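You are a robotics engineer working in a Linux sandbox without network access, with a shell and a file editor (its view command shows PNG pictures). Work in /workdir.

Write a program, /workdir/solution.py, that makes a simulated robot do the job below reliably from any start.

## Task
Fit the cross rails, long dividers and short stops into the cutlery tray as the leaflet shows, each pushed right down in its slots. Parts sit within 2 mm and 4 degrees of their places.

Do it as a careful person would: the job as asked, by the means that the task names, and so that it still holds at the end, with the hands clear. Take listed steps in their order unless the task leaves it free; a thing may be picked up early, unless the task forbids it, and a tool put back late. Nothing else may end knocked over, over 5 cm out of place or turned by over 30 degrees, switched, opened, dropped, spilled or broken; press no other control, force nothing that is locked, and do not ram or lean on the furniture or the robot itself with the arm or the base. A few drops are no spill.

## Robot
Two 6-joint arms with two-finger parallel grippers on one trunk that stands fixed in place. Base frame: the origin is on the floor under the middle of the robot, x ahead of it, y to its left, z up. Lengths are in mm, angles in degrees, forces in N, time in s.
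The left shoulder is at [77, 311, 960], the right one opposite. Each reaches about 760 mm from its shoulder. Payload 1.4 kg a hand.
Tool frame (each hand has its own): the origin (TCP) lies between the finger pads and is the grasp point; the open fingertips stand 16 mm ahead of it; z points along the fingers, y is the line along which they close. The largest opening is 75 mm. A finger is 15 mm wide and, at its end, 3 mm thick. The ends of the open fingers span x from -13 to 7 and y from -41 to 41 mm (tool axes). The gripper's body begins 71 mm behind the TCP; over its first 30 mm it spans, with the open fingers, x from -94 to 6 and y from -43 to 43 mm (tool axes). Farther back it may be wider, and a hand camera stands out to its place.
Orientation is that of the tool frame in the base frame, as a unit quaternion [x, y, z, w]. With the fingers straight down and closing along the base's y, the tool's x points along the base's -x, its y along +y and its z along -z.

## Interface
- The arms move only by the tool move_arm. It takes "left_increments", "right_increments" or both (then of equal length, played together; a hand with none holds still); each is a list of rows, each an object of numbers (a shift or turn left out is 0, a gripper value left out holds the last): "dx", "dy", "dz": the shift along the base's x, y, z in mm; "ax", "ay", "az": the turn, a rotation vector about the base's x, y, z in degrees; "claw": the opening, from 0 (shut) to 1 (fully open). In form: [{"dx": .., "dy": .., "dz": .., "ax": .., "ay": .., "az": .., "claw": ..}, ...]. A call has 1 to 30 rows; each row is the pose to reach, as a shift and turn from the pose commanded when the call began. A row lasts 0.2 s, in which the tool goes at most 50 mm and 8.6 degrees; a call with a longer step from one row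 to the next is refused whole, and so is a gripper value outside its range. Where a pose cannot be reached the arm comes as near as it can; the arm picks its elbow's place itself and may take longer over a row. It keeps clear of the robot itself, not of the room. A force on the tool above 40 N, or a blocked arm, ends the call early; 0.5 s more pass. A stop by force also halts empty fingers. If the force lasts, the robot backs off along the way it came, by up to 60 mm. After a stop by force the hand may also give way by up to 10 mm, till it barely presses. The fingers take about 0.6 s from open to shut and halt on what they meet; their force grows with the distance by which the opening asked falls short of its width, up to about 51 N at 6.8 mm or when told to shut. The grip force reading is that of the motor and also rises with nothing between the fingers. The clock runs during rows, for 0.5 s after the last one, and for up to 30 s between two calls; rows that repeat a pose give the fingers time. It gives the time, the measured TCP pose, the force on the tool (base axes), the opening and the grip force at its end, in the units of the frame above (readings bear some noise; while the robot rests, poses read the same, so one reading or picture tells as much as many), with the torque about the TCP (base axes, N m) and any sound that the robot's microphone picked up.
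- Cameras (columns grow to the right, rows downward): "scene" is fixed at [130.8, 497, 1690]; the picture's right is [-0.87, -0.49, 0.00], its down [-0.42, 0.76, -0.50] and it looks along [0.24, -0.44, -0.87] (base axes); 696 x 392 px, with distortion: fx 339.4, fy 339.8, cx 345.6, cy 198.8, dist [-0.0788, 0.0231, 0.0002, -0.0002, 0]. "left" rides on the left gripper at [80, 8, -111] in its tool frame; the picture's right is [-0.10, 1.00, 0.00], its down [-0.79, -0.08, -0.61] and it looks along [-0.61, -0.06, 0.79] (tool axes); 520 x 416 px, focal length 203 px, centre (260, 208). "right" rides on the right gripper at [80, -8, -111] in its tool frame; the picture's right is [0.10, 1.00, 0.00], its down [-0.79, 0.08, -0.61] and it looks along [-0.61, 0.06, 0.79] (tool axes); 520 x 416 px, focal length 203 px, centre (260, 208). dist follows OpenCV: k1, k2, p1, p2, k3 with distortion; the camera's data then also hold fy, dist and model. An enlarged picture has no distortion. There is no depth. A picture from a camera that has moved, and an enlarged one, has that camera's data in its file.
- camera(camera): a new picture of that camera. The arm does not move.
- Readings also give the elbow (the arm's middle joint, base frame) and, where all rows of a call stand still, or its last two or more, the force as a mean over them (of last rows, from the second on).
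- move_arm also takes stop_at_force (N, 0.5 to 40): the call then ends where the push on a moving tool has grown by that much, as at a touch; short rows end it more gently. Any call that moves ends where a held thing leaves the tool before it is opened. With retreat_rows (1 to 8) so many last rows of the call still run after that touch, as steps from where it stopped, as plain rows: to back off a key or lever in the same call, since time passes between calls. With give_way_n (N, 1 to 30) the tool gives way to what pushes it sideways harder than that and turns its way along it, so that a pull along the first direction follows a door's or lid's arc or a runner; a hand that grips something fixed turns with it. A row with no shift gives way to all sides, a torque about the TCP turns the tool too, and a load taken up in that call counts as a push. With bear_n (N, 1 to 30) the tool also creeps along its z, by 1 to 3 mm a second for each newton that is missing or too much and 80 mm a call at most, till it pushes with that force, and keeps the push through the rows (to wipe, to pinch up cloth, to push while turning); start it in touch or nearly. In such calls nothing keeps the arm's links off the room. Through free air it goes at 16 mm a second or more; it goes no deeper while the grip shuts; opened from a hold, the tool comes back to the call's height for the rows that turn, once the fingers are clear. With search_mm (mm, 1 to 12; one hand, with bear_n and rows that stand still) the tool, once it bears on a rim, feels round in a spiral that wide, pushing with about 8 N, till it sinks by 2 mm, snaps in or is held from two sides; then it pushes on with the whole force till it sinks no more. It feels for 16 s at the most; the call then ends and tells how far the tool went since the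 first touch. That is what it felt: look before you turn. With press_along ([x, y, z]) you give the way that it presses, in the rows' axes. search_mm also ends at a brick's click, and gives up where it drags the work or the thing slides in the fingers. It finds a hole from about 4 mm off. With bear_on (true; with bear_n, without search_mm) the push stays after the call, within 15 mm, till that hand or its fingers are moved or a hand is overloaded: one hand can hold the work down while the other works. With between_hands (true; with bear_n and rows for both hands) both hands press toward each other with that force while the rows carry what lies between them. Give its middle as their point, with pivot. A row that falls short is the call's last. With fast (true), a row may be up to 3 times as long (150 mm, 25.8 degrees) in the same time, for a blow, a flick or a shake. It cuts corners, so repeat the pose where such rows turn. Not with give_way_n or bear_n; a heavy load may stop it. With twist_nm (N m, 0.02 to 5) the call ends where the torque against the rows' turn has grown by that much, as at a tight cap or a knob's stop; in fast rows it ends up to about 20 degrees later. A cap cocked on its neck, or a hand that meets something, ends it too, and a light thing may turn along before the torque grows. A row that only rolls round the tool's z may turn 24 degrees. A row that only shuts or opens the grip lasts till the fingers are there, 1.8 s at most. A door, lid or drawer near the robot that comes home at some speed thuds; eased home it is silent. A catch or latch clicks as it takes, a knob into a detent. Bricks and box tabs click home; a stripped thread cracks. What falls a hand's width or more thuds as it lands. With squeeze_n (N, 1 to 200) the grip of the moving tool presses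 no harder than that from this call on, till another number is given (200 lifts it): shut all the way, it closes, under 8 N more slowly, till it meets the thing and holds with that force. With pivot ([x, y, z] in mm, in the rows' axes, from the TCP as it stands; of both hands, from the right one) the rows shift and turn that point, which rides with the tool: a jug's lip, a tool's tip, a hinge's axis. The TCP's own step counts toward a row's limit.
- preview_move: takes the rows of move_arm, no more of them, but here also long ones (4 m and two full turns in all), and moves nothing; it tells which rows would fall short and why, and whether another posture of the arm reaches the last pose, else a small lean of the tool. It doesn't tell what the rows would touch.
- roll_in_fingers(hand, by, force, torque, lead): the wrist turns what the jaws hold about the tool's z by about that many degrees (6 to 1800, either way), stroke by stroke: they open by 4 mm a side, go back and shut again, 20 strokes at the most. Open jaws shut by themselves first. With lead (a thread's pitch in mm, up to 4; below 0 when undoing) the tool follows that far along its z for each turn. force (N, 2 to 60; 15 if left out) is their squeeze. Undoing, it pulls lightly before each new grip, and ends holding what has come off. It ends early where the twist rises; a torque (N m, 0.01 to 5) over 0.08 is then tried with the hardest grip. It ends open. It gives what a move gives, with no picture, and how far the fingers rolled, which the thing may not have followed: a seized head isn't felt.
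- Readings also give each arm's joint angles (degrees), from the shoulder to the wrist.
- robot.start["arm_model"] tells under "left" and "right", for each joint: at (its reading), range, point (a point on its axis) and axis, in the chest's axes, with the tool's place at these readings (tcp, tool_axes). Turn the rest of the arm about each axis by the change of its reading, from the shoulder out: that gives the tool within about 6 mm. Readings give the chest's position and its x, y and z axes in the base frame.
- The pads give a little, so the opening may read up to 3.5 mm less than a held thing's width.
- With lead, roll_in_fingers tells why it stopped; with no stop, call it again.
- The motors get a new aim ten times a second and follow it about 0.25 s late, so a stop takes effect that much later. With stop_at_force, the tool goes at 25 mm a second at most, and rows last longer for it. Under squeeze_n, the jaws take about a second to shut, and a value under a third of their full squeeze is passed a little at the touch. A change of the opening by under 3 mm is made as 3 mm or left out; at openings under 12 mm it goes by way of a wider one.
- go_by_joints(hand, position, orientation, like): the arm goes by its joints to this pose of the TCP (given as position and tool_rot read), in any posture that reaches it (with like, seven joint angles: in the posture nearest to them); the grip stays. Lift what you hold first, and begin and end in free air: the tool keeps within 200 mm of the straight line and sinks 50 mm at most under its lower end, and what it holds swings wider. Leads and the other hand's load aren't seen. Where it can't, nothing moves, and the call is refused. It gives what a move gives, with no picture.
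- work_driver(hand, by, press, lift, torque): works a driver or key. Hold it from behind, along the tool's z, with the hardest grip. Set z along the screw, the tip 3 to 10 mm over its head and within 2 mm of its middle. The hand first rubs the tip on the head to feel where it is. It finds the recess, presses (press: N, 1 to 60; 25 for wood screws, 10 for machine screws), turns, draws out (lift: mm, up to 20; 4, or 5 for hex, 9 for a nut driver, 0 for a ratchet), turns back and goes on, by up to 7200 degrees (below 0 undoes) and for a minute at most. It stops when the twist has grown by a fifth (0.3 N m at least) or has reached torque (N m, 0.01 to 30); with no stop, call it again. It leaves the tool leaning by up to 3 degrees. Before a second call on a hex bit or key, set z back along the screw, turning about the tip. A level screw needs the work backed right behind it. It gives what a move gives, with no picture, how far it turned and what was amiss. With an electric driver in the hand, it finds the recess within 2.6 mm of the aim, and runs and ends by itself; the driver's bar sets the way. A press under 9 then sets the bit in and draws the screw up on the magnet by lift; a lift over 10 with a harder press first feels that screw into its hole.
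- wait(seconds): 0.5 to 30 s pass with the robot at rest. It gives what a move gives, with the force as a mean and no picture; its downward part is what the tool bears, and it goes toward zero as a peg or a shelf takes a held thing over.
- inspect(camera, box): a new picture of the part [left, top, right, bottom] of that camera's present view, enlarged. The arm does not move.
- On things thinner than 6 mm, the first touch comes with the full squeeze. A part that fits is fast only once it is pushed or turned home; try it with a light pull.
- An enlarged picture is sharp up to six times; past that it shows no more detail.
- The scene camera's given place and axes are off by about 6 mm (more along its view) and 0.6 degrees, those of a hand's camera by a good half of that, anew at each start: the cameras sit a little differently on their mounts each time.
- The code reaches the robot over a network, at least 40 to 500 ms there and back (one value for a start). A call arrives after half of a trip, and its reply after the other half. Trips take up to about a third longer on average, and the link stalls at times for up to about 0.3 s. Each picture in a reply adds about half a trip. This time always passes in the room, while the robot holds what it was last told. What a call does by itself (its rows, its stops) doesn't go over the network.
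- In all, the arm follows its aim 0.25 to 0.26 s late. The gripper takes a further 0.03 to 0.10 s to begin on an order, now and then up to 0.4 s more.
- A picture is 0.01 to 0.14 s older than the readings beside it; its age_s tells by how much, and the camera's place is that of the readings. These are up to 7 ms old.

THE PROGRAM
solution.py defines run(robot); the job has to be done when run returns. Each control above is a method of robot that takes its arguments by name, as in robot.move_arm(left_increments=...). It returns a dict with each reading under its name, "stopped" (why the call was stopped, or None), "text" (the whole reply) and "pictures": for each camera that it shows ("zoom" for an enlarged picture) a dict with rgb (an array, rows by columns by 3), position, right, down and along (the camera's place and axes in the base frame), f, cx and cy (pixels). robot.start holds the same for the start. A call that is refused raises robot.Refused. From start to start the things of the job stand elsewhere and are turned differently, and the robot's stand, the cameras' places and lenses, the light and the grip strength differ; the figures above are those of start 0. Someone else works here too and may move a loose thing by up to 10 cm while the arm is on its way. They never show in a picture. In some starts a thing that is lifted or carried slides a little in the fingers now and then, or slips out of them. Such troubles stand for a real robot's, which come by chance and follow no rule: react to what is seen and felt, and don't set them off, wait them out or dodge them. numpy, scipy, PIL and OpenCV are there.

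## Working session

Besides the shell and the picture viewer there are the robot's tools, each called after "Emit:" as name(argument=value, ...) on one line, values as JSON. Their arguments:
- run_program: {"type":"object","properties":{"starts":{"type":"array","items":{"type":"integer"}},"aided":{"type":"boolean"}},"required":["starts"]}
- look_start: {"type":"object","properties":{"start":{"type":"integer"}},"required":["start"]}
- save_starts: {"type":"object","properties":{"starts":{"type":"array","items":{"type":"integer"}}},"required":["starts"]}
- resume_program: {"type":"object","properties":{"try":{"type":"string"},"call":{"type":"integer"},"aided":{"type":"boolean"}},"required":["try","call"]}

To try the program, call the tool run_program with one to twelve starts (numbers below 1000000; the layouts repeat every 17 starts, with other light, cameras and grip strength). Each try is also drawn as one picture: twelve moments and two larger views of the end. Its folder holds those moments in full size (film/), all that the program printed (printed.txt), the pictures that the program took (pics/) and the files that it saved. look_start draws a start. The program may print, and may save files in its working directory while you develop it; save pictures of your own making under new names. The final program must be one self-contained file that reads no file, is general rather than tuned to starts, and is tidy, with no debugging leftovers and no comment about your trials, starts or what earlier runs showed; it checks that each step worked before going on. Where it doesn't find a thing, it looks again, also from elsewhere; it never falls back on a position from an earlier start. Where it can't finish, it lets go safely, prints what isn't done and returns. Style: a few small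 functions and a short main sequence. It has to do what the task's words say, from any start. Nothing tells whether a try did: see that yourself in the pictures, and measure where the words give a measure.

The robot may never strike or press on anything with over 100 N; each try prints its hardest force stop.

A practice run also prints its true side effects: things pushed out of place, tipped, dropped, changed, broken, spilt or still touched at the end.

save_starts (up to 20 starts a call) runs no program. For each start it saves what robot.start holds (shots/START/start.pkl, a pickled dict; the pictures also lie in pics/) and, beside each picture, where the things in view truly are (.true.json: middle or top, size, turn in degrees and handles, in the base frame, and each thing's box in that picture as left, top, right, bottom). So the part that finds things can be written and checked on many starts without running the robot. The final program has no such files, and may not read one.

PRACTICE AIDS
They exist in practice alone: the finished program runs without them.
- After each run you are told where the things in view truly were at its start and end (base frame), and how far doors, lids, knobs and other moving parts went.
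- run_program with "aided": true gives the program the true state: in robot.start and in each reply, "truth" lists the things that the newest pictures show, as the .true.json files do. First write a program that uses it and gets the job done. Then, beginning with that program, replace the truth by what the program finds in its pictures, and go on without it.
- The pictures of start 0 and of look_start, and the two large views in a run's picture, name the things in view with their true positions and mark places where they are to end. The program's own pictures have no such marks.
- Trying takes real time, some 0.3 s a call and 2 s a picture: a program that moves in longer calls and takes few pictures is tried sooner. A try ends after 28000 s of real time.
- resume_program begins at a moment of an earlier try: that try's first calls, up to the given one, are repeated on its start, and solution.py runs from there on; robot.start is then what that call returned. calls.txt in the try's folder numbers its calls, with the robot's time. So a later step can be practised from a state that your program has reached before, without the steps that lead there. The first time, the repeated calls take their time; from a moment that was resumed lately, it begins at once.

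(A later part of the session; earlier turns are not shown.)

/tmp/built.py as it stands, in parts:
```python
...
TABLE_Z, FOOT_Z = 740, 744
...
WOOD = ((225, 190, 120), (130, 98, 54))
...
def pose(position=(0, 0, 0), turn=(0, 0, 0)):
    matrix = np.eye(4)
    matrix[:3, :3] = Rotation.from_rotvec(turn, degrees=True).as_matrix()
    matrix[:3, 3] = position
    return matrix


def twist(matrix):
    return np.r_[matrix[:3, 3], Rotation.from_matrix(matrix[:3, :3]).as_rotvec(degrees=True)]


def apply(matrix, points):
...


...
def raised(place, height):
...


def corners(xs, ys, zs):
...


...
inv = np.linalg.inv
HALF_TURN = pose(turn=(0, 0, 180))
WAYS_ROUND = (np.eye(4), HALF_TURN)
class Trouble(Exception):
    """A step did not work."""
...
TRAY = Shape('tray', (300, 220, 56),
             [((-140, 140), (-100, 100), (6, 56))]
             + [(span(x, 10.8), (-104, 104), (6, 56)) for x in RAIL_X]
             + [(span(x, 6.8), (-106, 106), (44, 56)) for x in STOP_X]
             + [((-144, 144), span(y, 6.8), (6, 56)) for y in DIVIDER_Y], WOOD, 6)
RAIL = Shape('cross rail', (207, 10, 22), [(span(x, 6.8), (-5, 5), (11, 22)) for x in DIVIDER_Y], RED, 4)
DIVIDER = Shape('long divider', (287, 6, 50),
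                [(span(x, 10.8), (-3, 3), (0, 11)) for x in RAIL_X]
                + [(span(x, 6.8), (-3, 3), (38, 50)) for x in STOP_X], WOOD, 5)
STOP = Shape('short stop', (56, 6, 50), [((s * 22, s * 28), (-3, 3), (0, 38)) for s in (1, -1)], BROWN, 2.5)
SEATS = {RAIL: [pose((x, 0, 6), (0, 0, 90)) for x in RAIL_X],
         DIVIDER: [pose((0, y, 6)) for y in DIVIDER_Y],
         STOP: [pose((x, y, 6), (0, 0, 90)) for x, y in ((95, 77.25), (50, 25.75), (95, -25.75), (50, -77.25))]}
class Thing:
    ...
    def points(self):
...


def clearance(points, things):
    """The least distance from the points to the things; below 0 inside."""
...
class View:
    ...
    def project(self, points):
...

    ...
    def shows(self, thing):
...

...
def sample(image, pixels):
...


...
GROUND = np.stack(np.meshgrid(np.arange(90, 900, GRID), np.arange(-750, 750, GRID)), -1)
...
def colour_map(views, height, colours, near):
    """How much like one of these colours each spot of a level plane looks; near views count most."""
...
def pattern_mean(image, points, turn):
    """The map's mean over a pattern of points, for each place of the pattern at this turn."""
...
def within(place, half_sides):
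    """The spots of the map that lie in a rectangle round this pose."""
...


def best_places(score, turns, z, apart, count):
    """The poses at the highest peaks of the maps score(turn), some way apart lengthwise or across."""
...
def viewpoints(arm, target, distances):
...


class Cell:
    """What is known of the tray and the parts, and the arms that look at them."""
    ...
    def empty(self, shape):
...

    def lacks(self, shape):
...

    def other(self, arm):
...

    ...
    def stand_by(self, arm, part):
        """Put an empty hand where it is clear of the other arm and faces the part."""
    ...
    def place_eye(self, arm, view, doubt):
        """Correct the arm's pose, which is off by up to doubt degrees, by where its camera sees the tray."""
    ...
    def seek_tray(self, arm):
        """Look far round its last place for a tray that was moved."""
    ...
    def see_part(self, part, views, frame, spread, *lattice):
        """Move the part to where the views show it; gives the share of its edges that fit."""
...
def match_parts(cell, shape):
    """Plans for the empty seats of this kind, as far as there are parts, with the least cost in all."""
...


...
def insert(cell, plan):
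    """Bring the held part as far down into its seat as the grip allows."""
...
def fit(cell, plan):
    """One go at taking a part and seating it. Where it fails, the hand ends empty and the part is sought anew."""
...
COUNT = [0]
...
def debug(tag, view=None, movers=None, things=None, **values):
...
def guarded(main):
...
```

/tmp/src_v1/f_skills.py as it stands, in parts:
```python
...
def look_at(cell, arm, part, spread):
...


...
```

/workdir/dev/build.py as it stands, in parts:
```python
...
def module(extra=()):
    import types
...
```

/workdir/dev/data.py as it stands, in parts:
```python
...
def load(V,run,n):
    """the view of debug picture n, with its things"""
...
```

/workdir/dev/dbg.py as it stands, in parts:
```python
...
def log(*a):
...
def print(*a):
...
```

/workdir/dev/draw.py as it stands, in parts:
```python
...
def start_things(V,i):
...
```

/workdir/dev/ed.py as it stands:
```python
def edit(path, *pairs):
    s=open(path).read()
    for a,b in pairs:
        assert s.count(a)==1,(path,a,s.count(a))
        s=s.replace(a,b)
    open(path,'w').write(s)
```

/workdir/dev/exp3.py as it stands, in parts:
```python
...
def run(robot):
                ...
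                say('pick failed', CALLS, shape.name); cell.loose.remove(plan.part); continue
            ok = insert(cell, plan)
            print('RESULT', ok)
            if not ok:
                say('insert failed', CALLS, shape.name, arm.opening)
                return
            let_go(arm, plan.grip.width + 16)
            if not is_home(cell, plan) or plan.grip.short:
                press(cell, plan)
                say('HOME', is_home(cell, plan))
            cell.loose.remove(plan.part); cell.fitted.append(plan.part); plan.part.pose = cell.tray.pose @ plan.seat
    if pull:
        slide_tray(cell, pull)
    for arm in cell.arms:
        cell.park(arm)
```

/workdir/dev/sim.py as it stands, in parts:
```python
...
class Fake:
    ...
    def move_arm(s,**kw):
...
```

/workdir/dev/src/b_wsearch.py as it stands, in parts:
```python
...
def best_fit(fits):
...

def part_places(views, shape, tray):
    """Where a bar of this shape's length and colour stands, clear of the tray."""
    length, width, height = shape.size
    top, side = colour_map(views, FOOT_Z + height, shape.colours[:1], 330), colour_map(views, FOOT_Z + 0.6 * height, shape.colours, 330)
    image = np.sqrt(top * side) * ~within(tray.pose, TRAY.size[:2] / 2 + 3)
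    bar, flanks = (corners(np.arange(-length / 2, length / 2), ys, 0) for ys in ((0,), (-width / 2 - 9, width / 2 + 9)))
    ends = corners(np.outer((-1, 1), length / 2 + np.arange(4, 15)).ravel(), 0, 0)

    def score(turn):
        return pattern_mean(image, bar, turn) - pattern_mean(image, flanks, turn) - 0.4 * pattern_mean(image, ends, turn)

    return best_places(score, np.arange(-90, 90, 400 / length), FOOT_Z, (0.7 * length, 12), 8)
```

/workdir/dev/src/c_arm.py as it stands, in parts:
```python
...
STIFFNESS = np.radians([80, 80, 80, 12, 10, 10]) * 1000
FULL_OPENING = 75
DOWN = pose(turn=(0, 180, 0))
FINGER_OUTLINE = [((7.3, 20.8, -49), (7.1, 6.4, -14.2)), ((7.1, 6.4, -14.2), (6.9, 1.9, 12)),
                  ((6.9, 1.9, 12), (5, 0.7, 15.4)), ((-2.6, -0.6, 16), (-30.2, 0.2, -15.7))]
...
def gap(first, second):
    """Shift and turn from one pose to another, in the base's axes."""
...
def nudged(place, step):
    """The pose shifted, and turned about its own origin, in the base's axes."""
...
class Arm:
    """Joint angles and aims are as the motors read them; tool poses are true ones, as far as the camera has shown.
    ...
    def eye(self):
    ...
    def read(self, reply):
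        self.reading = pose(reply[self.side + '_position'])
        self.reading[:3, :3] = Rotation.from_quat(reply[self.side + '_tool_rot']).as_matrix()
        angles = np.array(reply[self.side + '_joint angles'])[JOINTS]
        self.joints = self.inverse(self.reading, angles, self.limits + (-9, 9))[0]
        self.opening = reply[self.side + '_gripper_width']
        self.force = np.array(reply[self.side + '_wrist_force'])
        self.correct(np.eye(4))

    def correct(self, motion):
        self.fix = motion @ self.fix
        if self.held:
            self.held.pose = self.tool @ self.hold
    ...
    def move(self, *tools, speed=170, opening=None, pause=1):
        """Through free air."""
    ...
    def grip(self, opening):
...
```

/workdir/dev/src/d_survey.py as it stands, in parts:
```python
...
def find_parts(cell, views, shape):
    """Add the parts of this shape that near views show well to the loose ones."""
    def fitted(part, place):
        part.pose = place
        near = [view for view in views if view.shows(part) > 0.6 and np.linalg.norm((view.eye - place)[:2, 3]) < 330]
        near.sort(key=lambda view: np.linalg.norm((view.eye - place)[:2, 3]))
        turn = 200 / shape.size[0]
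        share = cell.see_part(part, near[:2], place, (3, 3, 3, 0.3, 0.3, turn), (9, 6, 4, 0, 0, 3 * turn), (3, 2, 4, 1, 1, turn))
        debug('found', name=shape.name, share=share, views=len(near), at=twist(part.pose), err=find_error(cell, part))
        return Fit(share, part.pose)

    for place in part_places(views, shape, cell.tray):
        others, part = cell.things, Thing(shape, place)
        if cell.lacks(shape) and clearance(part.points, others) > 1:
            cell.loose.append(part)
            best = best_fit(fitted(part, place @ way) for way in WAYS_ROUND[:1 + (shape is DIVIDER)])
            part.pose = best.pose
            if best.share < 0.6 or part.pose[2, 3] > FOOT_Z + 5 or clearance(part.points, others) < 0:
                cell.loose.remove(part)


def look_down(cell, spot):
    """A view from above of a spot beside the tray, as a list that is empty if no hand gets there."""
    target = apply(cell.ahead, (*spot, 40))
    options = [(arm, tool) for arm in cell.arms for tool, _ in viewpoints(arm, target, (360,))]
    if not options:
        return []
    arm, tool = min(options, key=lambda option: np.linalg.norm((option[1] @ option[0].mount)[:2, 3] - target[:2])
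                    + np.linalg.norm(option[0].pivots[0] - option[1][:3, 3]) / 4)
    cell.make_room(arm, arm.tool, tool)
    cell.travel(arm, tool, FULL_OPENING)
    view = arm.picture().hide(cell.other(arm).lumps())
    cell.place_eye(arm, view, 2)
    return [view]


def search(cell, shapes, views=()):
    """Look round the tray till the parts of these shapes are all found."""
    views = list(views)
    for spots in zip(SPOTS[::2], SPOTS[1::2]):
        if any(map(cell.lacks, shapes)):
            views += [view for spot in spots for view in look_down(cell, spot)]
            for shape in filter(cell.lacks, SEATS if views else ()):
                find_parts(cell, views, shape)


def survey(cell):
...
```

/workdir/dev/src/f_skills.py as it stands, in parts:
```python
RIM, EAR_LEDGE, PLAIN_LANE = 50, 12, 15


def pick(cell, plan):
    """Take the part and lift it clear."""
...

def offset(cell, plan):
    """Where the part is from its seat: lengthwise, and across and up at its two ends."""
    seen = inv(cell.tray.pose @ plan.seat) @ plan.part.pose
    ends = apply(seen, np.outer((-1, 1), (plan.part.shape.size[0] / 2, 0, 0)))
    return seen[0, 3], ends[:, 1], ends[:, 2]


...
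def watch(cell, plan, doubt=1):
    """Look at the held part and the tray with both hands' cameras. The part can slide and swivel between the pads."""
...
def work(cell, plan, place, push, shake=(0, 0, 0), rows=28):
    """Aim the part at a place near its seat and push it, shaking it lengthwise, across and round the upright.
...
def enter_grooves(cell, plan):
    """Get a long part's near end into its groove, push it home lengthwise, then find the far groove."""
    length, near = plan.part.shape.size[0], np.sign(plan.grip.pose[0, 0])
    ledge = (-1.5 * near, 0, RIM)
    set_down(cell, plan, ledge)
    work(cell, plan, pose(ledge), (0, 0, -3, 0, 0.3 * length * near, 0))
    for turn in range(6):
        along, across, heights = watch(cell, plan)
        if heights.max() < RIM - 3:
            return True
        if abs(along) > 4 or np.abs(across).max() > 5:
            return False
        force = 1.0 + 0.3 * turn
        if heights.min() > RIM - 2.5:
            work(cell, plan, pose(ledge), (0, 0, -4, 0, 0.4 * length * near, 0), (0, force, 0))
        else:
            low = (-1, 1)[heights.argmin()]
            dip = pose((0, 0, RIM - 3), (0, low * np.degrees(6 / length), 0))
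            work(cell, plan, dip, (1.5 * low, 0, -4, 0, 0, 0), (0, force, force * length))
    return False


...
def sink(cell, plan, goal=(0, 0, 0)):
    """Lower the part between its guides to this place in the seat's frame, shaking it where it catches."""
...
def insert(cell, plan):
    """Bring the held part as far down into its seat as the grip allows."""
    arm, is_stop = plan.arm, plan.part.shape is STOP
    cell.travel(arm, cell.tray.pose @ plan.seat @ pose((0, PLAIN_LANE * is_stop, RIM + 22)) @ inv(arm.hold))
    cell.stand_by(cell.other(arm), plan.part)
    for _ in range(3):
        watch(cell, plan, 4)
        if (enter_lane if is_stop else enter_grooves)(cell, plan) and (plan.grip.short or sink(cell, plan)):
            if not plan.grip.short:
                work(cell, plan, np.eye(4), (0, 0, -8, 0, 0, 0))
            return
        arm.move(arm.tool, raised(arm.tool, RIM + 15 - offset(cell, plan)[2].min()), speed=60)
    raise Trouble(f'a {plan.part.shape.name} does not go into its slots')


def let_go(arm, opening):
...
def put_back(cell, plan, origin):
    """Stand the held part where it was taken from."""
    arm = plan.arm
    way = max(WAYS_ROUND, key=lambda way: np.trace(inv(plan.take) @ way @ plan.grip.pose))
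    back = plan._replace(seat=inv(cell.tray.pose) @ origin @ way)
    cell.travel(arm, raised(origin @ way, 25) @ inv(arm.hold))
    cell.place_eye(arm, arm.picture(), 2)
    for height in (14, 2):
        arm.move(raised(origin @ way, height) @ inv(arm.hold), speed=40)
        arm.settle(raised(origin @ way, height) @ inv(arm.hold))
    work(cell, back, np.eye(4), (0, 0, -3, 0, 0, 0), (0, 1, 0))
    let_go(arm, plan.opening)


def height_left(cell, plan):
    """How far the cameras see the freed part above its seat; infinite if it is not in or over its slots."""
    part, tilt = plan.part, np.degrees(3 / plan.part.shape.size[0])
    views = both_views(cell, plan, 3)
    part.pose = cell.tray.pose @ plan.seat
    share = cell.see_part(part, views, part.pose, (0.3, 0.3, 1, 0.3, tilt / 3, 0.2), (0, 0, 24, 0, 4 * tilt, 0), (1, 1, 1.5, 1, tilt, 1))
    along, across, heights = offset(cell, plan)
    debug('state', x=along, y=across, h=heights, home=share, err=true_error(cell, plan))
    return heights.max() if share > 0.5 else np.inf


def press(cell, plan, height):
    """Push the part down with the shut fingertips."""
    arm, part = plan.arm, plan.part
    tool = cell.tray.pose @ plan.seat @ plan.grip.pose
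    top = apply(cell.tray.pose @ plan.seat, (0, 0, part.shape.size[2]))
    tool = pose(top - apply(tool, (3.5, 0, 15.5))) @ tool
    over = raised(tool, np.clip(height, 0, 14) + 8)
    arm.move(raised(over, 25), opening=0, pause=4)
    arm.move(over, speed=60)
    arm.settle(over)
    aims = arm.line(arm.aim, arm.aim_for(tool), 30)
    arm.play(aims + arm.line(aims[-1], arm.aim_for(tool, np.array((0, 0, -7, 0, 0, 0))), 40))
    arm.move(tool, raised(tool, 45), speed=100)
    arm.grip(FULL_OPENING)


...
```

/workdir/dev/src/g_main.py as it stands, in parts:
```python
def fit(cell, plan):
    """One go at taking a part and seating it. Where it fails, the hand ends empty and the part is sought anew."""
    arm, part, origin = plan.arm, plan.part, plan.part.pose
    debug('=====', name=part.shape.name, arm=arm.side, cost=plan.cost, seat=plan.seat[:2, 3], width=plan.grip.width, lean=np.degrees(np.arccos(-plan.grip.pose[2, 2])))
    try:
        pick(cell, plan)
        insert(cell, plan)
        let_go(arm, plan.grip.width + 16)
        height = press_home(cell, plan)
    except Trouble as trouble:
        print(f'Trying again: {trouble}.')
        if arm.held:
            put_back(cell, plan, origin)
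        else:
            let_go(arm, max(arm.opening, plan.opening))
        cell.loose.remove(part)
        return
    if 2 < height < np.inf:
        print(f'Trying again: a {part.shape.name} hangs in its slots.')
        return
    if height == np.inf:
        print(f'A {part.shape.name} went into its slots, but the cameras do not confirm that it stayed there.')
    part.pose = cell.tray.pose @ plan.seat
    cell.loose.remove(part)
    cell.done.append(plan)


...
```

View /tmp/m.jpg

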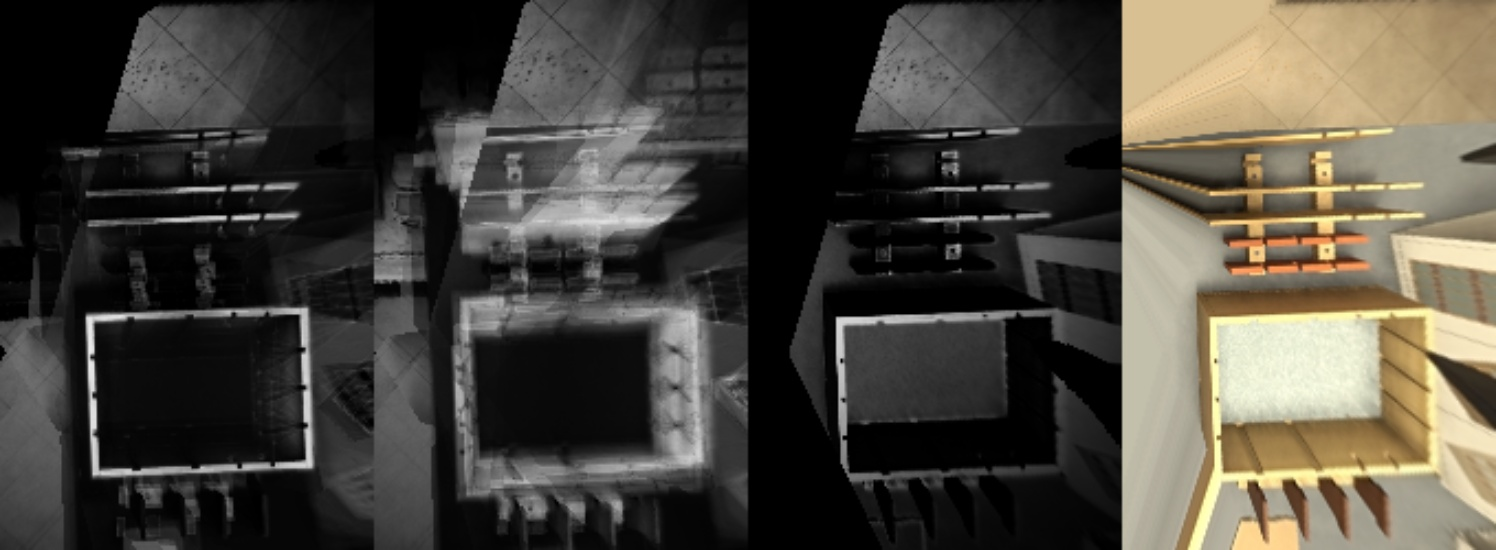

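```bash
cd /workdir/dev; cat > /tmp/t12.py <<'E'
import sys; sys.path.insert(0,'/workdir/dev')
import build,data,pickle,numpy as np,cv2,glob,os,draw,time
os.chdir('/tmp/sim')
V=build.module(['dbg.py']); V.debug=lambda *a,**k:None
np.set_printoptions(precision=2,suppress=True,linewidth=200)
def ridge_map(view,shape):
    pixels=view.project(np.dstack([V.GROUND,np.full(V.GROUND.shape[:2],V.FOOT_Z+shape.size[2]-2)]))
    top,side=np.log(np.divide(shape.colours[0],[V.TABLE_COLOUR,shape.colours[1]]))
    way=top@V.TINT+side
    signal=(np.log(V.sample(view.rgb,pixels)+15)@way/(way@top)).astype(np.float32)
    k=int(shape.size[1]/3+3)
    return np.clip(cv2.morphologyEx(signal,cv2.MORPH_TOPHAT,np.ones((k,k)))/0.6,0,1)
def places(views,shape,tray,mode):
    length,width,height=shape.size
    mask=~V.within(tray.pose,V.TRAY.size[:2]/2+6)
    if mode==0:
        top,side=V.colour_map(views,744+height,shape.colours[:1],330),V.colour_map(views,744+0.6*height,shape.colours,330)
        ims=[np.sqrt(top*side)*mask]
    if mode==1: ims=[(ridge_map(v,shape)*V.colour_map([v],742+height,shape.colours,330)**0.5*mask).astype(np.float32) for v in views[-2:]]
    if mode==2: ims=[(ridge_map(v,shape)*V.colour_map([v],742+height,shape.colours,330)**0.25*mask).astype(np.float32) for v in views[-2:]]
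    bar,flanks=(V.corners(np.arange(-length/2,length/2),ys,0) for ys in((0,),(-width/2-9,width/2+9)))
    ends=V.corners(np.outer((-1,1),length/2+np.arange(4,15)).ravel(),0,0)
    def score(turn): return np.max([V.pattern_mean(i,bar,turn)-V.pattern_mean(i,flanks,turn)-0.4*V.pattern_mean(i,ends,turn) for i in ims],0)
    S=[]; V.debug=lambda t,**k:S.append(k['score'])
    return V.best_places(score,np.arange(-90,90,400/length),744,(0.7*length,12),8),S
for run in sorted(glob.glob('/workdir/runs/019_*')):
    s=int(run.split('start')[1])
    true=draw.start_things(V,s); tt=[t for t in true if t.shape is V.TRAY][0]
    ns=[int(os.path.basename(f)[1:4]) for f in sorted(glob.glob(run+'/d*_eye.jpg'))][:10]
    views=[data.load(V,run,n)[0] for n in ns]; tray=data.load(V,run,ns[-1])[1][0]
    print(run)
    for sh in V.SEATS:
        out=[]
        for mode in (0,1,2):
            P,S=places(views,sh,tray,mode); txt=''
            for p,sc in zip(P,S):
                m=tt.pose@V.inv(tray.pose)@p
                e=min((V.twist(V.inv(t.pose)@m@w) for t in true if t.shape is sh for w in V.WAYS_ROUND),key=lambda e:np.linalg.norm(e))
                if len(txt.split())<len(V.SEATS[sh])+1: txt+=('%.2f(%d,%d) '%(sc,e[0],e[1]) if abs(e[0])<40 and abs(e[1])<8 and abs(e[5])<8 else 'x%.2f '%sc)
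            out.append(txt)
        print('  ',' | '.join(out),flush=True)
E
python3 /tmp/t12.py
```

```text
/workdir/runs/019_start14
   0.46(1,2) 0.46(0,-1) x0.20  | 0.51(2,4) x0.48 x0.46  | 0.65(2,4) 0.59(0,-4) x0.59 
   0.39(4,0) 0.31(0,0) x0.11 x0.11  | 0.53(3,-1) 0.51(19,0) 0.45(4,0) x0.30  | 0.67(3,-1) 0.65(16,0) 0.62(4,0) x0.42 
   0.46(-5,0) 0.45(-6,0) 0.40(3,-2) 0.38(0,-1) x0.20  | 0.63(0,1) x0.61 x0.55 x0.54 x0.54  | 0.73(0,1) x0.71 x0.68 x0.67 x0.66 
/workdir/runs/019_start17
   0.44(1,0) 0.38(2,0) x0.15  | 0.64(2,0) 0.60(1,-2) x0.20  | 0.76(2,0) 0.69(1,-2) x0.27 
   0.34(-1,1) 0.29(2,-2) 0.29(0,0) x0.13  | 0.59(8,-2) 0.53(4,-1) 0.51(0,-3) x0.35  | 0.73(8,-2) 0.65(4,-1) 0.63(0,-3) x0.45 
   0.37(2,-1) 0.35(3,-2) x0.34 0.32(1,0) x0.17  | 0.52(0,3) x0.51 x0.50 x0.50 x0.47  | 0.65(0,3) x0.63 x0.63 x0.62 x0.60 
/workdir/runs/019_start3
   0.42(0,2) 0.41(0,-1) x0.13  | 0.63(3,0) 0.60(2,0) x0.18  | 0.74(3,0) 0.72(2,0) x0.31 
   0.48(1,0) 0.46(0,-1) x0.27 x0.15  | 0.66(8,0) 0.63(4,1) x0.57 x0.30  | 0.75(8,0) 0.73(4,1) x0.66 x0.43 
   0.45(1,0) 0.43(-2,0) 0.40(-1,-1) 0.40(-6,0) x0.16  | x0.60 x0.59 x0.59 x0.57 x0.54  | x0.69 x0.67 x0.67 x0.67 x0.65 
/workdir/runs/019_start4
   0.43(1,1) 0.38(3,-2) x0.19  | 0.62(2,3) 0.55(-1,-1) x0.46  | 0.73(2,3) 0.66(1,-1) x0.60 
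   0.43(0,2) 0.35(1,0) x0.14 x0.13  | 0.59(4,0) 0.57(3,0) 0.53(2,0) x0.35  | 0.71(4,0) 0.68(3,0) 0.62(2,0) x0.46 
   0.41(-5,0) 0.41(0,0) 0.40(2,-2) 0.38(1,-1) x0.17  | 0.63(1,1) x0.61 x0.61 x0.54 x0.52  | 0.73(1,1) x0.71 x0.70 x0.66 x0.64 
/workdir/runs/019_start6
   0.42(-1,0) 0.15(-1,0) x0.11  | 0.56(7,0) x0.55 x0.21  | 0.63(28,0) x0.62 x0.42 
   0.41(-1,1) 0.31(-1,0) x0.11 x0.09  | x0.50 0.47(34,0) 0.38(0,0) x0.22  | x0.62 0.60(34,0) 0.49(3,0) x0.30 
   0.54(0,0) 0.50(0,1) 0.34(-1,0) 0.24(-1,1) x0.23  | x0.68 x0.67 x0.64 x0.51 x0.48  | x0.76 x0.73 x0.70 x0.63 x0.61 
/workdir/runs/019_start9
   0.50(1,-2) 0.36(0,0) x0.14  | 0.71(0,0) 0.61(-1,0) x0.22  | 0.75(0,-3) 0.65(1,0) x0.35 
   0.43(-1,-1) 0.30(-1,0) 0.20(0,7) x0.12  | 0.71(-1,-1) 0.66(1,-3) 0.49(-5,4) x0.21  | 0.80(-1,-1) 0.75(1,-3) 0.59(-5,4) x0.31 
   0.49(-1,0) 0.44(0,1) 0.43(0,-2) 0.33(-1,0) x0.24  | x0.57 x0.55 x0.52 x0.50 x0.41  | x0.64 x0.64 x0.59 x0.56 x0.56 
```

```bash
cd /workdir/dev; python3 - <<'E'
from ed import edit
edit('src/f_skills.py',("""        force = 1.0 + 0.3 * turn
        if heights.min() > RIM - 2.5:
            work(cell, plan, pose(ledge), (0, 0, -4, 0, 0.4 * length * near, 0), (0, force, 0))
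        else:
            low = (-1, 1)[heights.argmin()]
            dip = pose((0, 0, RIM - 3), (0, low * np.degrees(6 / length), 0))
            work(cell, plan, dip, (1.5 * low, 0, -4, 0, 0, 0), (0, force, force * length))
""","""        force, dipped = 1.0 + 0.3 * turn, heights.min() < RIM - 2.5 and np.ptp(heights) > 0.7
        low = (-1, 1)[heights.argmin()] if dipped else -np.sign(along)
        dip = pose((0, 0, RIM - 3), (0, low * np.degrees(6 / length), 0))
        work(cell, plan, dip, ((0.7 + 0.8 * dipped) * low, 0, -3 - dipped, 0, 0, 0), (0, force, force * length * dipped))
"""),
("""        watch(cell, plan, 4)
        if (enter_lane if is_stop else enter_grooves)(cell, plan) and (plan.grip.short or sink(cell, plan)):
            if not plan.grip.short:
                work(cell, plan, np.eye(4), (0, 0, -8, 0, 0, 0))
            return
""","""        watch(cell, plan, 4)
        if apply(inv(arm.hold), TIP)[2] - apply(plan.grip.pose, TIP)[2] > 7:
            raise Trouble(f'a {plan.part.shape.name} has slid down in the fingers')
        if (enter_lane if is_stop else enter_grooves)(cell, plan):
            if not plan.grip.short and sink(cell, plan):
                work(cell, plan, np.eye(4), (0, 0, -8, 0, 0, 0))
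            return
"""),
("RIM, EAR_LEDGE, PLAIN_LANE = 50, 12, 15","RIM, EAR_LEDGE, PLAIN_LANE = 50, 12, 15\nPRESS_ALONG = {RAIL: 35, DIVIDER: 70, STOP: 0}"),
("(0, 0, 24, 0, 4 * tilt, 0), (1, 1, 1.5, 1, tilt, 1))","(0, 0, 42, 0, 9 * tilt, 0), (1, 1, 1.5, 1, tilt, 1))"),
("""def press(cell, plan, height):
    \"\"\"Push the part down with the shut fingertips.\"\"\"
    arm, part = plan.arm, plan.part
    tool = cell.tray.pose @ plan.seat @ plan.grip.pose
    top = apply(cell.tray.pose @ plan.seat, (0, 0, part.shape.size[2]))
    tool = pose(top - apply(tool, (3.5, 0, 15.5))) @ tool
    over = raised(tool, np.clip(height, 0, 14) + 8)
""","""def press(cell, plan):
    \"\"\"Push the part's higher end down with the shut fingertips.\"\"\"
    arm, shape, heights = plan.arm, plan.part.shape, offset(cell, plan)[2]
    tool = cell.tray.pose @ plan.seat @ plan.grip.pose
    top = apply(cell.tray.pose @ plan.seat, (PRESS_ALONG[shape] * (-1, 1)[heights.argmax()], 0, shape.size[2]))
    tool = pose(top - apply(tool, TIP)) @ tool
    over = raised(tool, max(0, heights.max()) + 8)
"""),
("press(cell, plan, height)\n            height","press(cell, plan)\n            height"),
("    arm.move(tool, raised(tool, 45), speed=100)\n    arm.grip(FULL_OPENING)","    arm.move(tool, raised(over, 37), speed=100)\n    arm.grip(FULL_OPENING)"),
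("""    work(cell, back, np.eye(4), (0, 0, -3, 0, 0, 0), (0, 1, 0))
    let_go(arm, plan.opening)
""","""    work(cell, back, np.eye(4), (0, 0, -3, 0, 0, 0), (0, 1, 0))
    let_go(arm, plan.opening)
    plan.part.pose = origin
"""))
edit('src/c_arm.py',("FULL_OPENING = 75\n","FULL_OPENING = 75\nTIP = (3.5, 0, 15.5)\n"))
edit('src/g_main.py',("""            let_go(arm, max(arm.opening, plan.opening))
        cell.loose.remove(part)
        return
""","""            let_go(arm, max(arm.opening, plan.opening))
            cell.loose.remove(part)
        return
"""))
edit('src/d_survey.py',("""    def fitted(part, place):
        part.pose = place
        near = [view for view in views if view.shows(part) > 0.6 and np.linalg.norm((view.eye - place)[:2, 3]) < 330]
        near.sort(key=lambda view: np.linalg.norm((view.eye - place)[:2, 3]))
        turn = 200 / shape.size[0]
        share = cell.see_part(part, near[:2], place, (3, 3, 3, 0.3, 0.3, turn), (9, 6, 4, 0, 0, 3 * turn), (3, 2, 4, 1, 1, turn))
""","""    def fitted(part, place, near):
        part.pose, turn = place, 200 / shape.size[0]
        lattice = (6 + shape.size[0] / 10, 8, 4, 0, 0, 3 * turn), (3, 2, 4, 1, 1, turn)
        share = cell.see_part(part, near, place, (3, 3, 3, 0.3, 0.3, turn), *lattice)
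"""),
("""        others, part = cell.things, Thing(shape, place)
        if cell.lacks(shape) and clearance(part.points, others) > 1:
            cell.loose.append(part)
            best = best_fit(fitted(part, place @ way) for way in WAYS_ROUND[:1 + (shape is DIVIDER)])
            part.pose = best.pose
""","""        others, part = cell.things, Thing(shape, place @ WAYS_ROUND[int(place[:3, 0] @ cell.tray.pose[:3, 0] < 0)])
        if cell.lacks(shape) and clearance(part.points, others) > 1:
            near = [view for view in views if view.shows(part) > 0.6 and np.linalg.norm((view.eye - place)[:2, 3]) < 330]
            near = sorted(near, key=lambda view: np.linalg.norm((view.eye - place)[:2, 3]))[:2]
            cell.loose.append(part)
            best = fitted(part, part.pose, near)
            if shape is DIVIDER and best.share > 0.5:
                turned = fitted(part, best.pose @ HALF_TURN, near)
                best = turned if turned.share > best.share + 0.04 else best
            part.pose = best.pose
"""),
("""    cell.place_eye(arm, view, 2)
    return [view]
""","""    if not cell.place_eye(arm, view, 2):
        cell.seek_tray(arm)
        cell.place_eye(arm, view, 2)
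    return [view]
"""))
edit('src/b_wsearch.py',("""def part_places(views, shape, tray):
    \"\"\"Where a bar of this shape's length and colour stands, clear of the tray.\"\"\"
    length, width, height = shape.size
    top, side = colour_map(views, FOOT_Z + height, shape.colours[:1], 330), colour_map(views, FOOT_Z + 0.6 * height, shape.colours, 330)
    image = np.sqrt(top * side) * ~within(tray.pose, TRAY.size[:2] / 2 + 3)
""","""def ridge_map(view, height):
    \"\"\"How much each spot of a level plane looks like a narrow, bright strip of wood.\"\"\"
    brightness = sample(view.soft[..., 0], view.project(np.dstack([GROUND, np.full(GROUND.shape[:2], height)])))
    ridge = cv2.morphologyEx(brightness, cv2.MORPH_TOPHAT, np.ones((5, 5)))
    return np.minimum(ridge / 0.25, 1) * np.sqrt(colour_map([view], height, WOOD, 330))


def part_places(views, shape, tray):
    \"\"\"Where a bar of this shape's length and colour stands, clear of the tray.\"\"\"
    length, width, height = shape.size
    top, side = colour_map(views, FOOT_Z + height, shape.colours[:1], 330), colour_map(views, FOOT_Z + 0.6 * height, shape.colours, 330)
    images = [np.sqrt(top * side)] + [0.6 * ridge_map(view, FOOT_Z + height - 2) for view in views[-2:] if shape is DIVIDER]
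    images = [image * ~within(tray.pose, TRAY.size[:2] / 2 + 6) for image in images]
"""),
("""        return pattern_mean(image, bar, turn) - pattern_mean(image, flanks, turn) - 0.4 * pattern_mean(image, ends, turn)
""","""        return np.max([pattern_mean(image, bar, turn) - pattern_mean(image, flanks, turn) - 0.4 * pattern_mean(image, ends, turn)
                       for image in images], 0)
"""))
E
cd /workdir/runs; time python3 /tmp/t8.py 019_* 016_start17 016_start22 016_start30 2>&1 | cut -c1-220
```

```text
/workdir/runs/019_start14
   rail  [4.6 4.6 2.  1.4 1.3 1.2 1.2 1.1] 0.86/2[ 1 -1 -2  0] 0.90/2[ 1 -1 -2  0] flip []
   ider  [3.9 3.4 3.2 1.9 1.4 1.2 1.2 1.1] 0.82/2[ 1 -1 -1  0] 0.84/2[ 2 -1 -1  0] 0.94/1[-4 -1  4  0] flip [6.8 8.1 8.5]
   stop  [4.6 4.5 4.  3.8 2.  1.9 1.7 1.6] 0.90/2[ -1   0  -1 179] 0.87/2[ -1   0  -1 179] 0.87/2[  0   0  -1 180] 0.79/2[  0   1  -1 180] flip []
/workdir/runs/019_start17
   rail  [4.4 3.8 1.5 1.5 1.2 1.  1.  1. ] 0.90/2[ 4 -1 -3  0] 0.84/2[ 1  0 -1  0] flip []
   ider  [3.6 3.4 3.  2.3 1.8 1.3 1.  1. ] 0.90/1[ 7 -4 -2  0] 0.71/2[ 3 -1 -4  0] 0.82/1[ 0 -3  2  0] flip [8.2 6.9 6.9]
   stop  [3.7 3.5 3.4 3.2 1.7 1.2 1.1 1.1] 0.84/2[ -1   1  -2 178] 0.80/2[  0  -1   0 180] 0.91/2[  0  -1   0 179] 0.83/2[ -1   1  -2 179] flip []
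/workdir/runs/019_start3
   rail  [4.2 4.1 1.3 1.3 1.1 1.1 1.1 1.1] 0.90/2[ 1  0 -1  0] 0.90/2[ 1  0 -1  0] flip []
   ider  [4.8 4.6 3.5 1.9 1.6 1.5 1.3 1.3] 0.81/2[ 1  0 -1  0] 0.98/1[ 1 -1  1  0] 0.99/1[ 4 -1 -2  0] flip [7.5 9.  8.9]
   stop  [4.5 4.3 4.  4.  1.6 1.3 1.1 1.1] 0.87/2[ 0  0 -1  0] 0.85/2[  0   1  -2 180] 0.89/2[  0   0  -2 179] 0.84/2[  0   0  -1 180] flip []
/workdir/runs/019_start4
   rail  [4.3 3.8 1.9 1.5 1.1 1.1 1.1 1. ] 0.88/2[ 2 -2 -2  0] 0.88/2[ 2 -1 -3  0] flip []
   ider  [4.3 3.7 3.3 2.2 1.8 1.4 1.3 1.3] 0.81/2[ 1  0 -1  0] 0.78/2[ 3 -1 -2  0] 0.98/1[ 0 -2  1  0] flip [7.3 7.7 9. ]
   stop  [4.1 4.1 4.  3.8 1.7 1.5 1.2 1.2] 0.88/2[  0   0  -1 179] 0.86/2[ 0  0 -1  0] 0.90/2[ 0  0 -1  0] 0.78/2[ 0  0 -1  0] flip []
/workdir/runs/019_start6
   rail  [4.2 1.5 1.1 1.  1.  0.9 0.6 0.6] 0.93/2[-1  0 -1  0] 0.90/2[ 0  0 -2  0] flip []
   ider  [4.1 3.1 1.9 1.4 1.4 1.1 1.  1. ] 0.83/2[-1 -1 -2  0] 0.89/2[-1 -1 -3  0] 0.94/1[-3 -1  1  0] flip [7.3 7.2 7.3]
   stop  [5.4 5.  3.4 2.4 2.3 2.  1.7 1.3] 0.90/2[-1  1 -1  0] 0.85/2[ 0  1 -1 -1] 0.96/1[ -1   1  -1 180] 0.80/1[0 0 3 0] flip []
/workdir/runs/019_start9
   rail  [5.  3.6 1.4 1.3 1.2 0.9 0.9 0.9] 0.90/2[ 0 -1 -2  0] 0.89/2[ 0 -1 -2  0] flip []
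   ider LACKS [4.3 4.  2.  1.4 1.3 1.3 1.2 1.1] 0.71/2[ 0 -2 -3  0] 0.63/2[ 0 -2 -3  1] 0.00/0[1 8 4 1] 0.23/2[27 89 -1  0] 0.18/2[13 53 -1  0] flip [5.3 4.8]
   stop  [4.9 4.4 4.3 3.3 2.4 2.2 1.8 1.7] 0.86/2[  0   0  -1 180] 0.93/2[-1  0 -2 -1] 0.83/2[ -1   0  -2 179] 0.94/1[  1  -1   3 179] flip []
Traceback (most recent call last):
  File "/tmp/t8.py", line 15, in <module>
    cell=V.Cell(r); cell.tray=data.load(V,run,ns[-1])[1][0]
                                              ~~^^^^
IndexError: list index out of range
real	1m44.589s
user	1m39.555s
sys	0m1.847s
```

```bash
cd /workdir/dev; python3 - <<'E'
from ed import edit
edit('src/d_survey.py',("""def look_down(cell, spot):
    \"\"\"A view from above of a spot beside the tray, as a list that is empty if no hand gets there.\"\"\"
    target = apply(cell.ahead, (*spot, 40))
    options = [(arm, tool) for arm in cell.arms for tool, _ in viewpoints(arm, target, (360,))]
    if not options:
        return []
    arm, tool = min(options, key=lambda option: np.linalg.norm((option[1] @ option[0].mount)[:2, 3] - target[:2])
                    + np.linalg.norm(option[0].pivots[0] - option[1][:3, 3]) / 4)
""","""def look_at(cell, target, distance=360, earlier=()):
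    \"\"\"A view of the target from above and from elsewhere than the earlier ones, as a list that is empty if no hand gets there.\"\"\"
    def cost(option):
        arm, tool = option
        eye = (tool @ arm.mount)[:3, 3]
        apart = min([np.linalg.norm(eye - view.eye[:3, 3]) for view in earlier] + [220])
        return np.linalg.norm((eye - target)[:2]) + np.linalg.norm(arm.pivots[0] - tool[:3, 3]) / 4 - 2 * apart

    options = [(arm, tool) for arm in cell.arms for tool, _ in viewpoints(arm, target, (distance,))]
    if not options:
        return []
    arm, tool = min(options, key=cost)
"""),("look_down(cell, spot)]","look_at(cell, apply(cell.ahead, (*spot, 40)))]"))
open('inject.py','w').write('''# debug only: lets the held part go at a random row of its carry
RNG = []
FUSE = [None]
_play2 = Arm.play


def dropping_play(self, aims, opening=None):
    if self.held and FUSE[0] is not None:
        if len(aims) > FUSE[0]:
            k = FUSE[0]
            FUSE[0] = None
            rows = [dict(zip(('dx', 'dy', 'dz', 'ax', 'ay', 'az'), gap(self.aim, aim).tolist())) for aim in aims[:k + 3][:30]]
            rows[min(k, len(rows) - 1)]['claw'] = min(1, (self.opening + 14) / 75)
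            reply = self.robot.move_arm(**{self.side + '_increments': rows})
            self.read(reply)
            self.aim = aims[len(rows) - 1]
            _play2(self, [self.aim] * 4)
            log('INJECTED drop at', np.round(twist(inv(CELL[0].tray.pose) @ self.held.pose)))
            self.opening = 0
            return
        FUSE[0] -= len(aims)
    return _play2(self, aims, opening)


Arm.play = dropping_play
CELL = []
_cell = Cell.__init__


def cell_init(self, robot):
    _cell(self, robot)
    CELL.append(self)
    RNG.append(np.random.default_rng(int(abs(sum(robot.start['left_position']) * 1000))))


Cell.__init__ = cell_init
''')
open('exp7.py','w').write('''def collect(robot):
    cell = Cell(robot)
    survey(cell)
    rng = RNG[0]
    for shape, count in ((RAIL, 2), (DIVIDER, 3), (STOP, 3)):
        victim = rng.integers(count)
        for k in range(count):
            plans = [plan for plan in match_parts(cell, shape) if plan.arm]
            if shape is STOP:
                missing = [s[1, 3] for s in cell.empty(DIVIDER)]
                plans = sorted(plans, key=lambda p: any(abs(p.seat[1, 3] - y) < 30 for y in missing))
            if not plans:
                break
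            plan = plans[0]
            if k != victim and shape is not STOP:
                fit(cell, plan)
                continue
            try:
                debug('=====', name=shape.name, arm=plan.arm.side, cost=plan.cost)
                pick(cell, plan)
                FUSE[0] = int(rng.integers(1, 34))
                insert(cell, plan)
            except Trouble as trouble:
                log('SAID', trouble)
            FUSE[0] = None
            where = plan.part.points.mean(0)
            let_go(plan.arm, 75)
            cell.loose.remove(plan.part)
            views = []
            for _ in range(3):
                views += look_at(cell, np.r_[where[:2], TABLE_Z + 30], 300, views)
            th = robot.truth['things'] if isinstance(robot.truth, dict) else robot.truth
            log('DROPPED', shape.name, COUNT[0], np.round(where).tolist(), [(t['centre'], t['yaw'], t['tilt'], t['foot_top_z']) for t in th if t['name'] in (shape.name, 'cutlery tray')])


run = guarded(collect)
''')
edit('src/f_skills.py',("""    cell.stand_by(cell.other(arm), plan.part)
    for _ in range(3):
""","""    check_grip(plan)
    cell.stand_by(cell.other(arm), plan.part)
    for _ in range(3):
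"""),("""    arm, part = plan.arm, plan.part
    if arm.opening < plan.grip.width / 2:
        arm.held = None
        raise Trouble(f'a {part.shape.name} slipped out of the fingers')
""","""    arm, part = plan.arm, plan.part
    check_grip(plan)
"""),("def offset(cell, plan):","""def check_grip(plan):
    if not plan.arm.held:
        raise Trouble(f'a {plan.part.shape.name} slipped out of the fingers')


def offset(cell, plan):"""))
edit('src/c_arm.py',("""        self.correct(np.eye(4))

    def correct""","""        self.correct(np.eye(4))
        if self.opening < 2 or 'left the tool' in reply.get('text', ''):
            self.held = None

    def correct"""))
edit('inject.py',("self.opening = 0\n","self.held = None\n"))
E
grep -n "def play" -A18 src/c_arm.py | head -30
```

```text
134:    def play(self, aims, opening=None):
135-        """Send aims as rows, in steps that the robot takes."""
136-        steps = [self.aim]
137-        for aim in aims:
138-            start, way = steps[-1], gap(steps[-1], aim)
139-            count = int(max(np.linalg.norm(way[:3]) / 45, np.linalg.norm(way[3:]) / 8)) + 1
140-            steps += [nudged(start, way * (i + 1) / count) for i in range(count)]
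141-        for first in range(1, len(steps), 30):
142-            batch = steps[first:first + 30]
143-            rows = [dict(zip(('dx', 'dy', 'dz', 'ax', 'ay', 'az'), gap(self.aim, aim).tolist())) for aim in batch]
144-            if opening is not None:
145-                rows[0]['claw'] = opening / FULL_OPENING
146-            reply = self.robot.move_arm(**{self.side + '_increments': rows})
147-            self.read(reply)
148-            if reply['stopped'] or 'out of reach' in reply['text']:
149-                self.aim = nudged(self.reading, self.sag)
150-                return
151-            self.aim = batch[-1]
152-
```

```bash
cd /workdir/dev; python3 - <<'E'
from ed import edit
edit('src/f_skills.py',("""    check_grip(plan)
    cell.stand_by(cell.other(arm), plan.part)
""","""    cell.stand_by(cell.other(arm), plan.part)
"""),("""    arm, part = plan.arm, plan.part
    check_grip(plan)
""","""    arm, part = plan.arm, plan.part
"""),("""def check_grip(plan):
    if not plan.arm.held:
        raise Trouble(f'a {plan.part.shape.name} slipped out of the fingers')


""",""))
edit('src/c_arm.py',("""        if self.opening < 2 or 'left the tool' in reply.get('text', ''):
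            self.held = None
""",""),("""            if reply['stopped'] or 'out of reach' in reply['text']:
                self.aim = nudged(self.reading, self.sag)
                return
            self.aim = batch[-1]
""","""            cut_short = reply['stopped'] or 'out of reach' in reply['text']
            self.aim = nudged(self.reading, self.sag) if cut_short else batch[-1]
            if self.held and (self.opening < 2 or 'left the tool' in reply['text']):
                name, self.held = self.held.shape.name, None
                raise Trouble(f'a {name} slipped out of the fingers')
            if cut_short:
                return
"""))
edit('inject.py',("""            _play2(self, [self.aim] * 4)
            log('INJECTED drop at', np.round(twist(inv(CELL[0].tray.pose) @ self.held.pose)))
            self.held = None
            return
""","""            log('INJECTED drop at', np.round(twist(inv(CELL[0].tray.pose) @ self.held.pose)))
            name, self.held = self.held.shape.name, None
            _play2(self, [self.aim] * 4)
            raise Trouble(f'a {name} slipped out of the fingers')
"""))
E
timeout 500 python3 sim.py 5 dbg.py inject.py exp7.py 2>&1 | tail; grep -E "DROPPED|INJ|SAID" /tmp/sim/log.txt | cut -c1-150; python3 build.py dbg.py inject.py exp7.py
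```

```text
INJECTED drop at [-73. -27.  78.   0.  -0.  76.]
SAID a cross rail slipped out of the fingers
DROPPED cross rail 48 [371.0, 8.0, 830.0] [([445.0, 35.0, 768.0], -90.0, 0, [740.0, 796.0]), ([445.0, -120.0, 756.0], 0.0, 0, [745.0, 767.0]), ([445.0
INJECTED drop at [ -7. -56.  -4.  -1.   2.   0.]
SAID a long divider slipped out of the fingers
DROPPED long divider 120 [442.0, -21.0, 761.0] [([445.0, 35.0, 768.0], -90.0, 0, [740.0, 796.0]), ([445.0, -200.0, 770.0], -90.0, 0, [745.0, 795.0]), 
INJECTED drop at [ 29. 172.  78.   0.  -0.  90.]
SAID a short stop slipped out of the fingers
DROPPED short stop 128 [474.0, 206.0, 846.0] [([445.0, 35.0, 768.0], -90.0, 0, [740.0, 796.0]), ([363.0, 207.0, 770.0], -90.0, 0, [745.0, 795.0]), ([4
INJECTED drop at [80. 87. 78.  0.  0. 90.]
SAID a short stop slipped out of the fingers
DROPPED short stop 136 [526.0, 122.0, 846.0] [([445.0, 35.0, 768.0], -90.0, 0, [740.0, 796.0]), ([363.0, 207.0, 770.0], -90.0, 0, [745.0, 795.0]), ([4
INJECTED drop at [-27. 172.  78.  -0.  -0.  90.]
SAID a short stop slipped out of the fingers
DROPPED short stop 144 [418.0, 207.0, 846.0] [([445.0, 35.0, 768.0], -90.0, 0, [740.0, 796.0]), ([363.0, 207.0, 770.0], -90.0, 0, [745.0, 795.0]), ([4
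1547 lines
```

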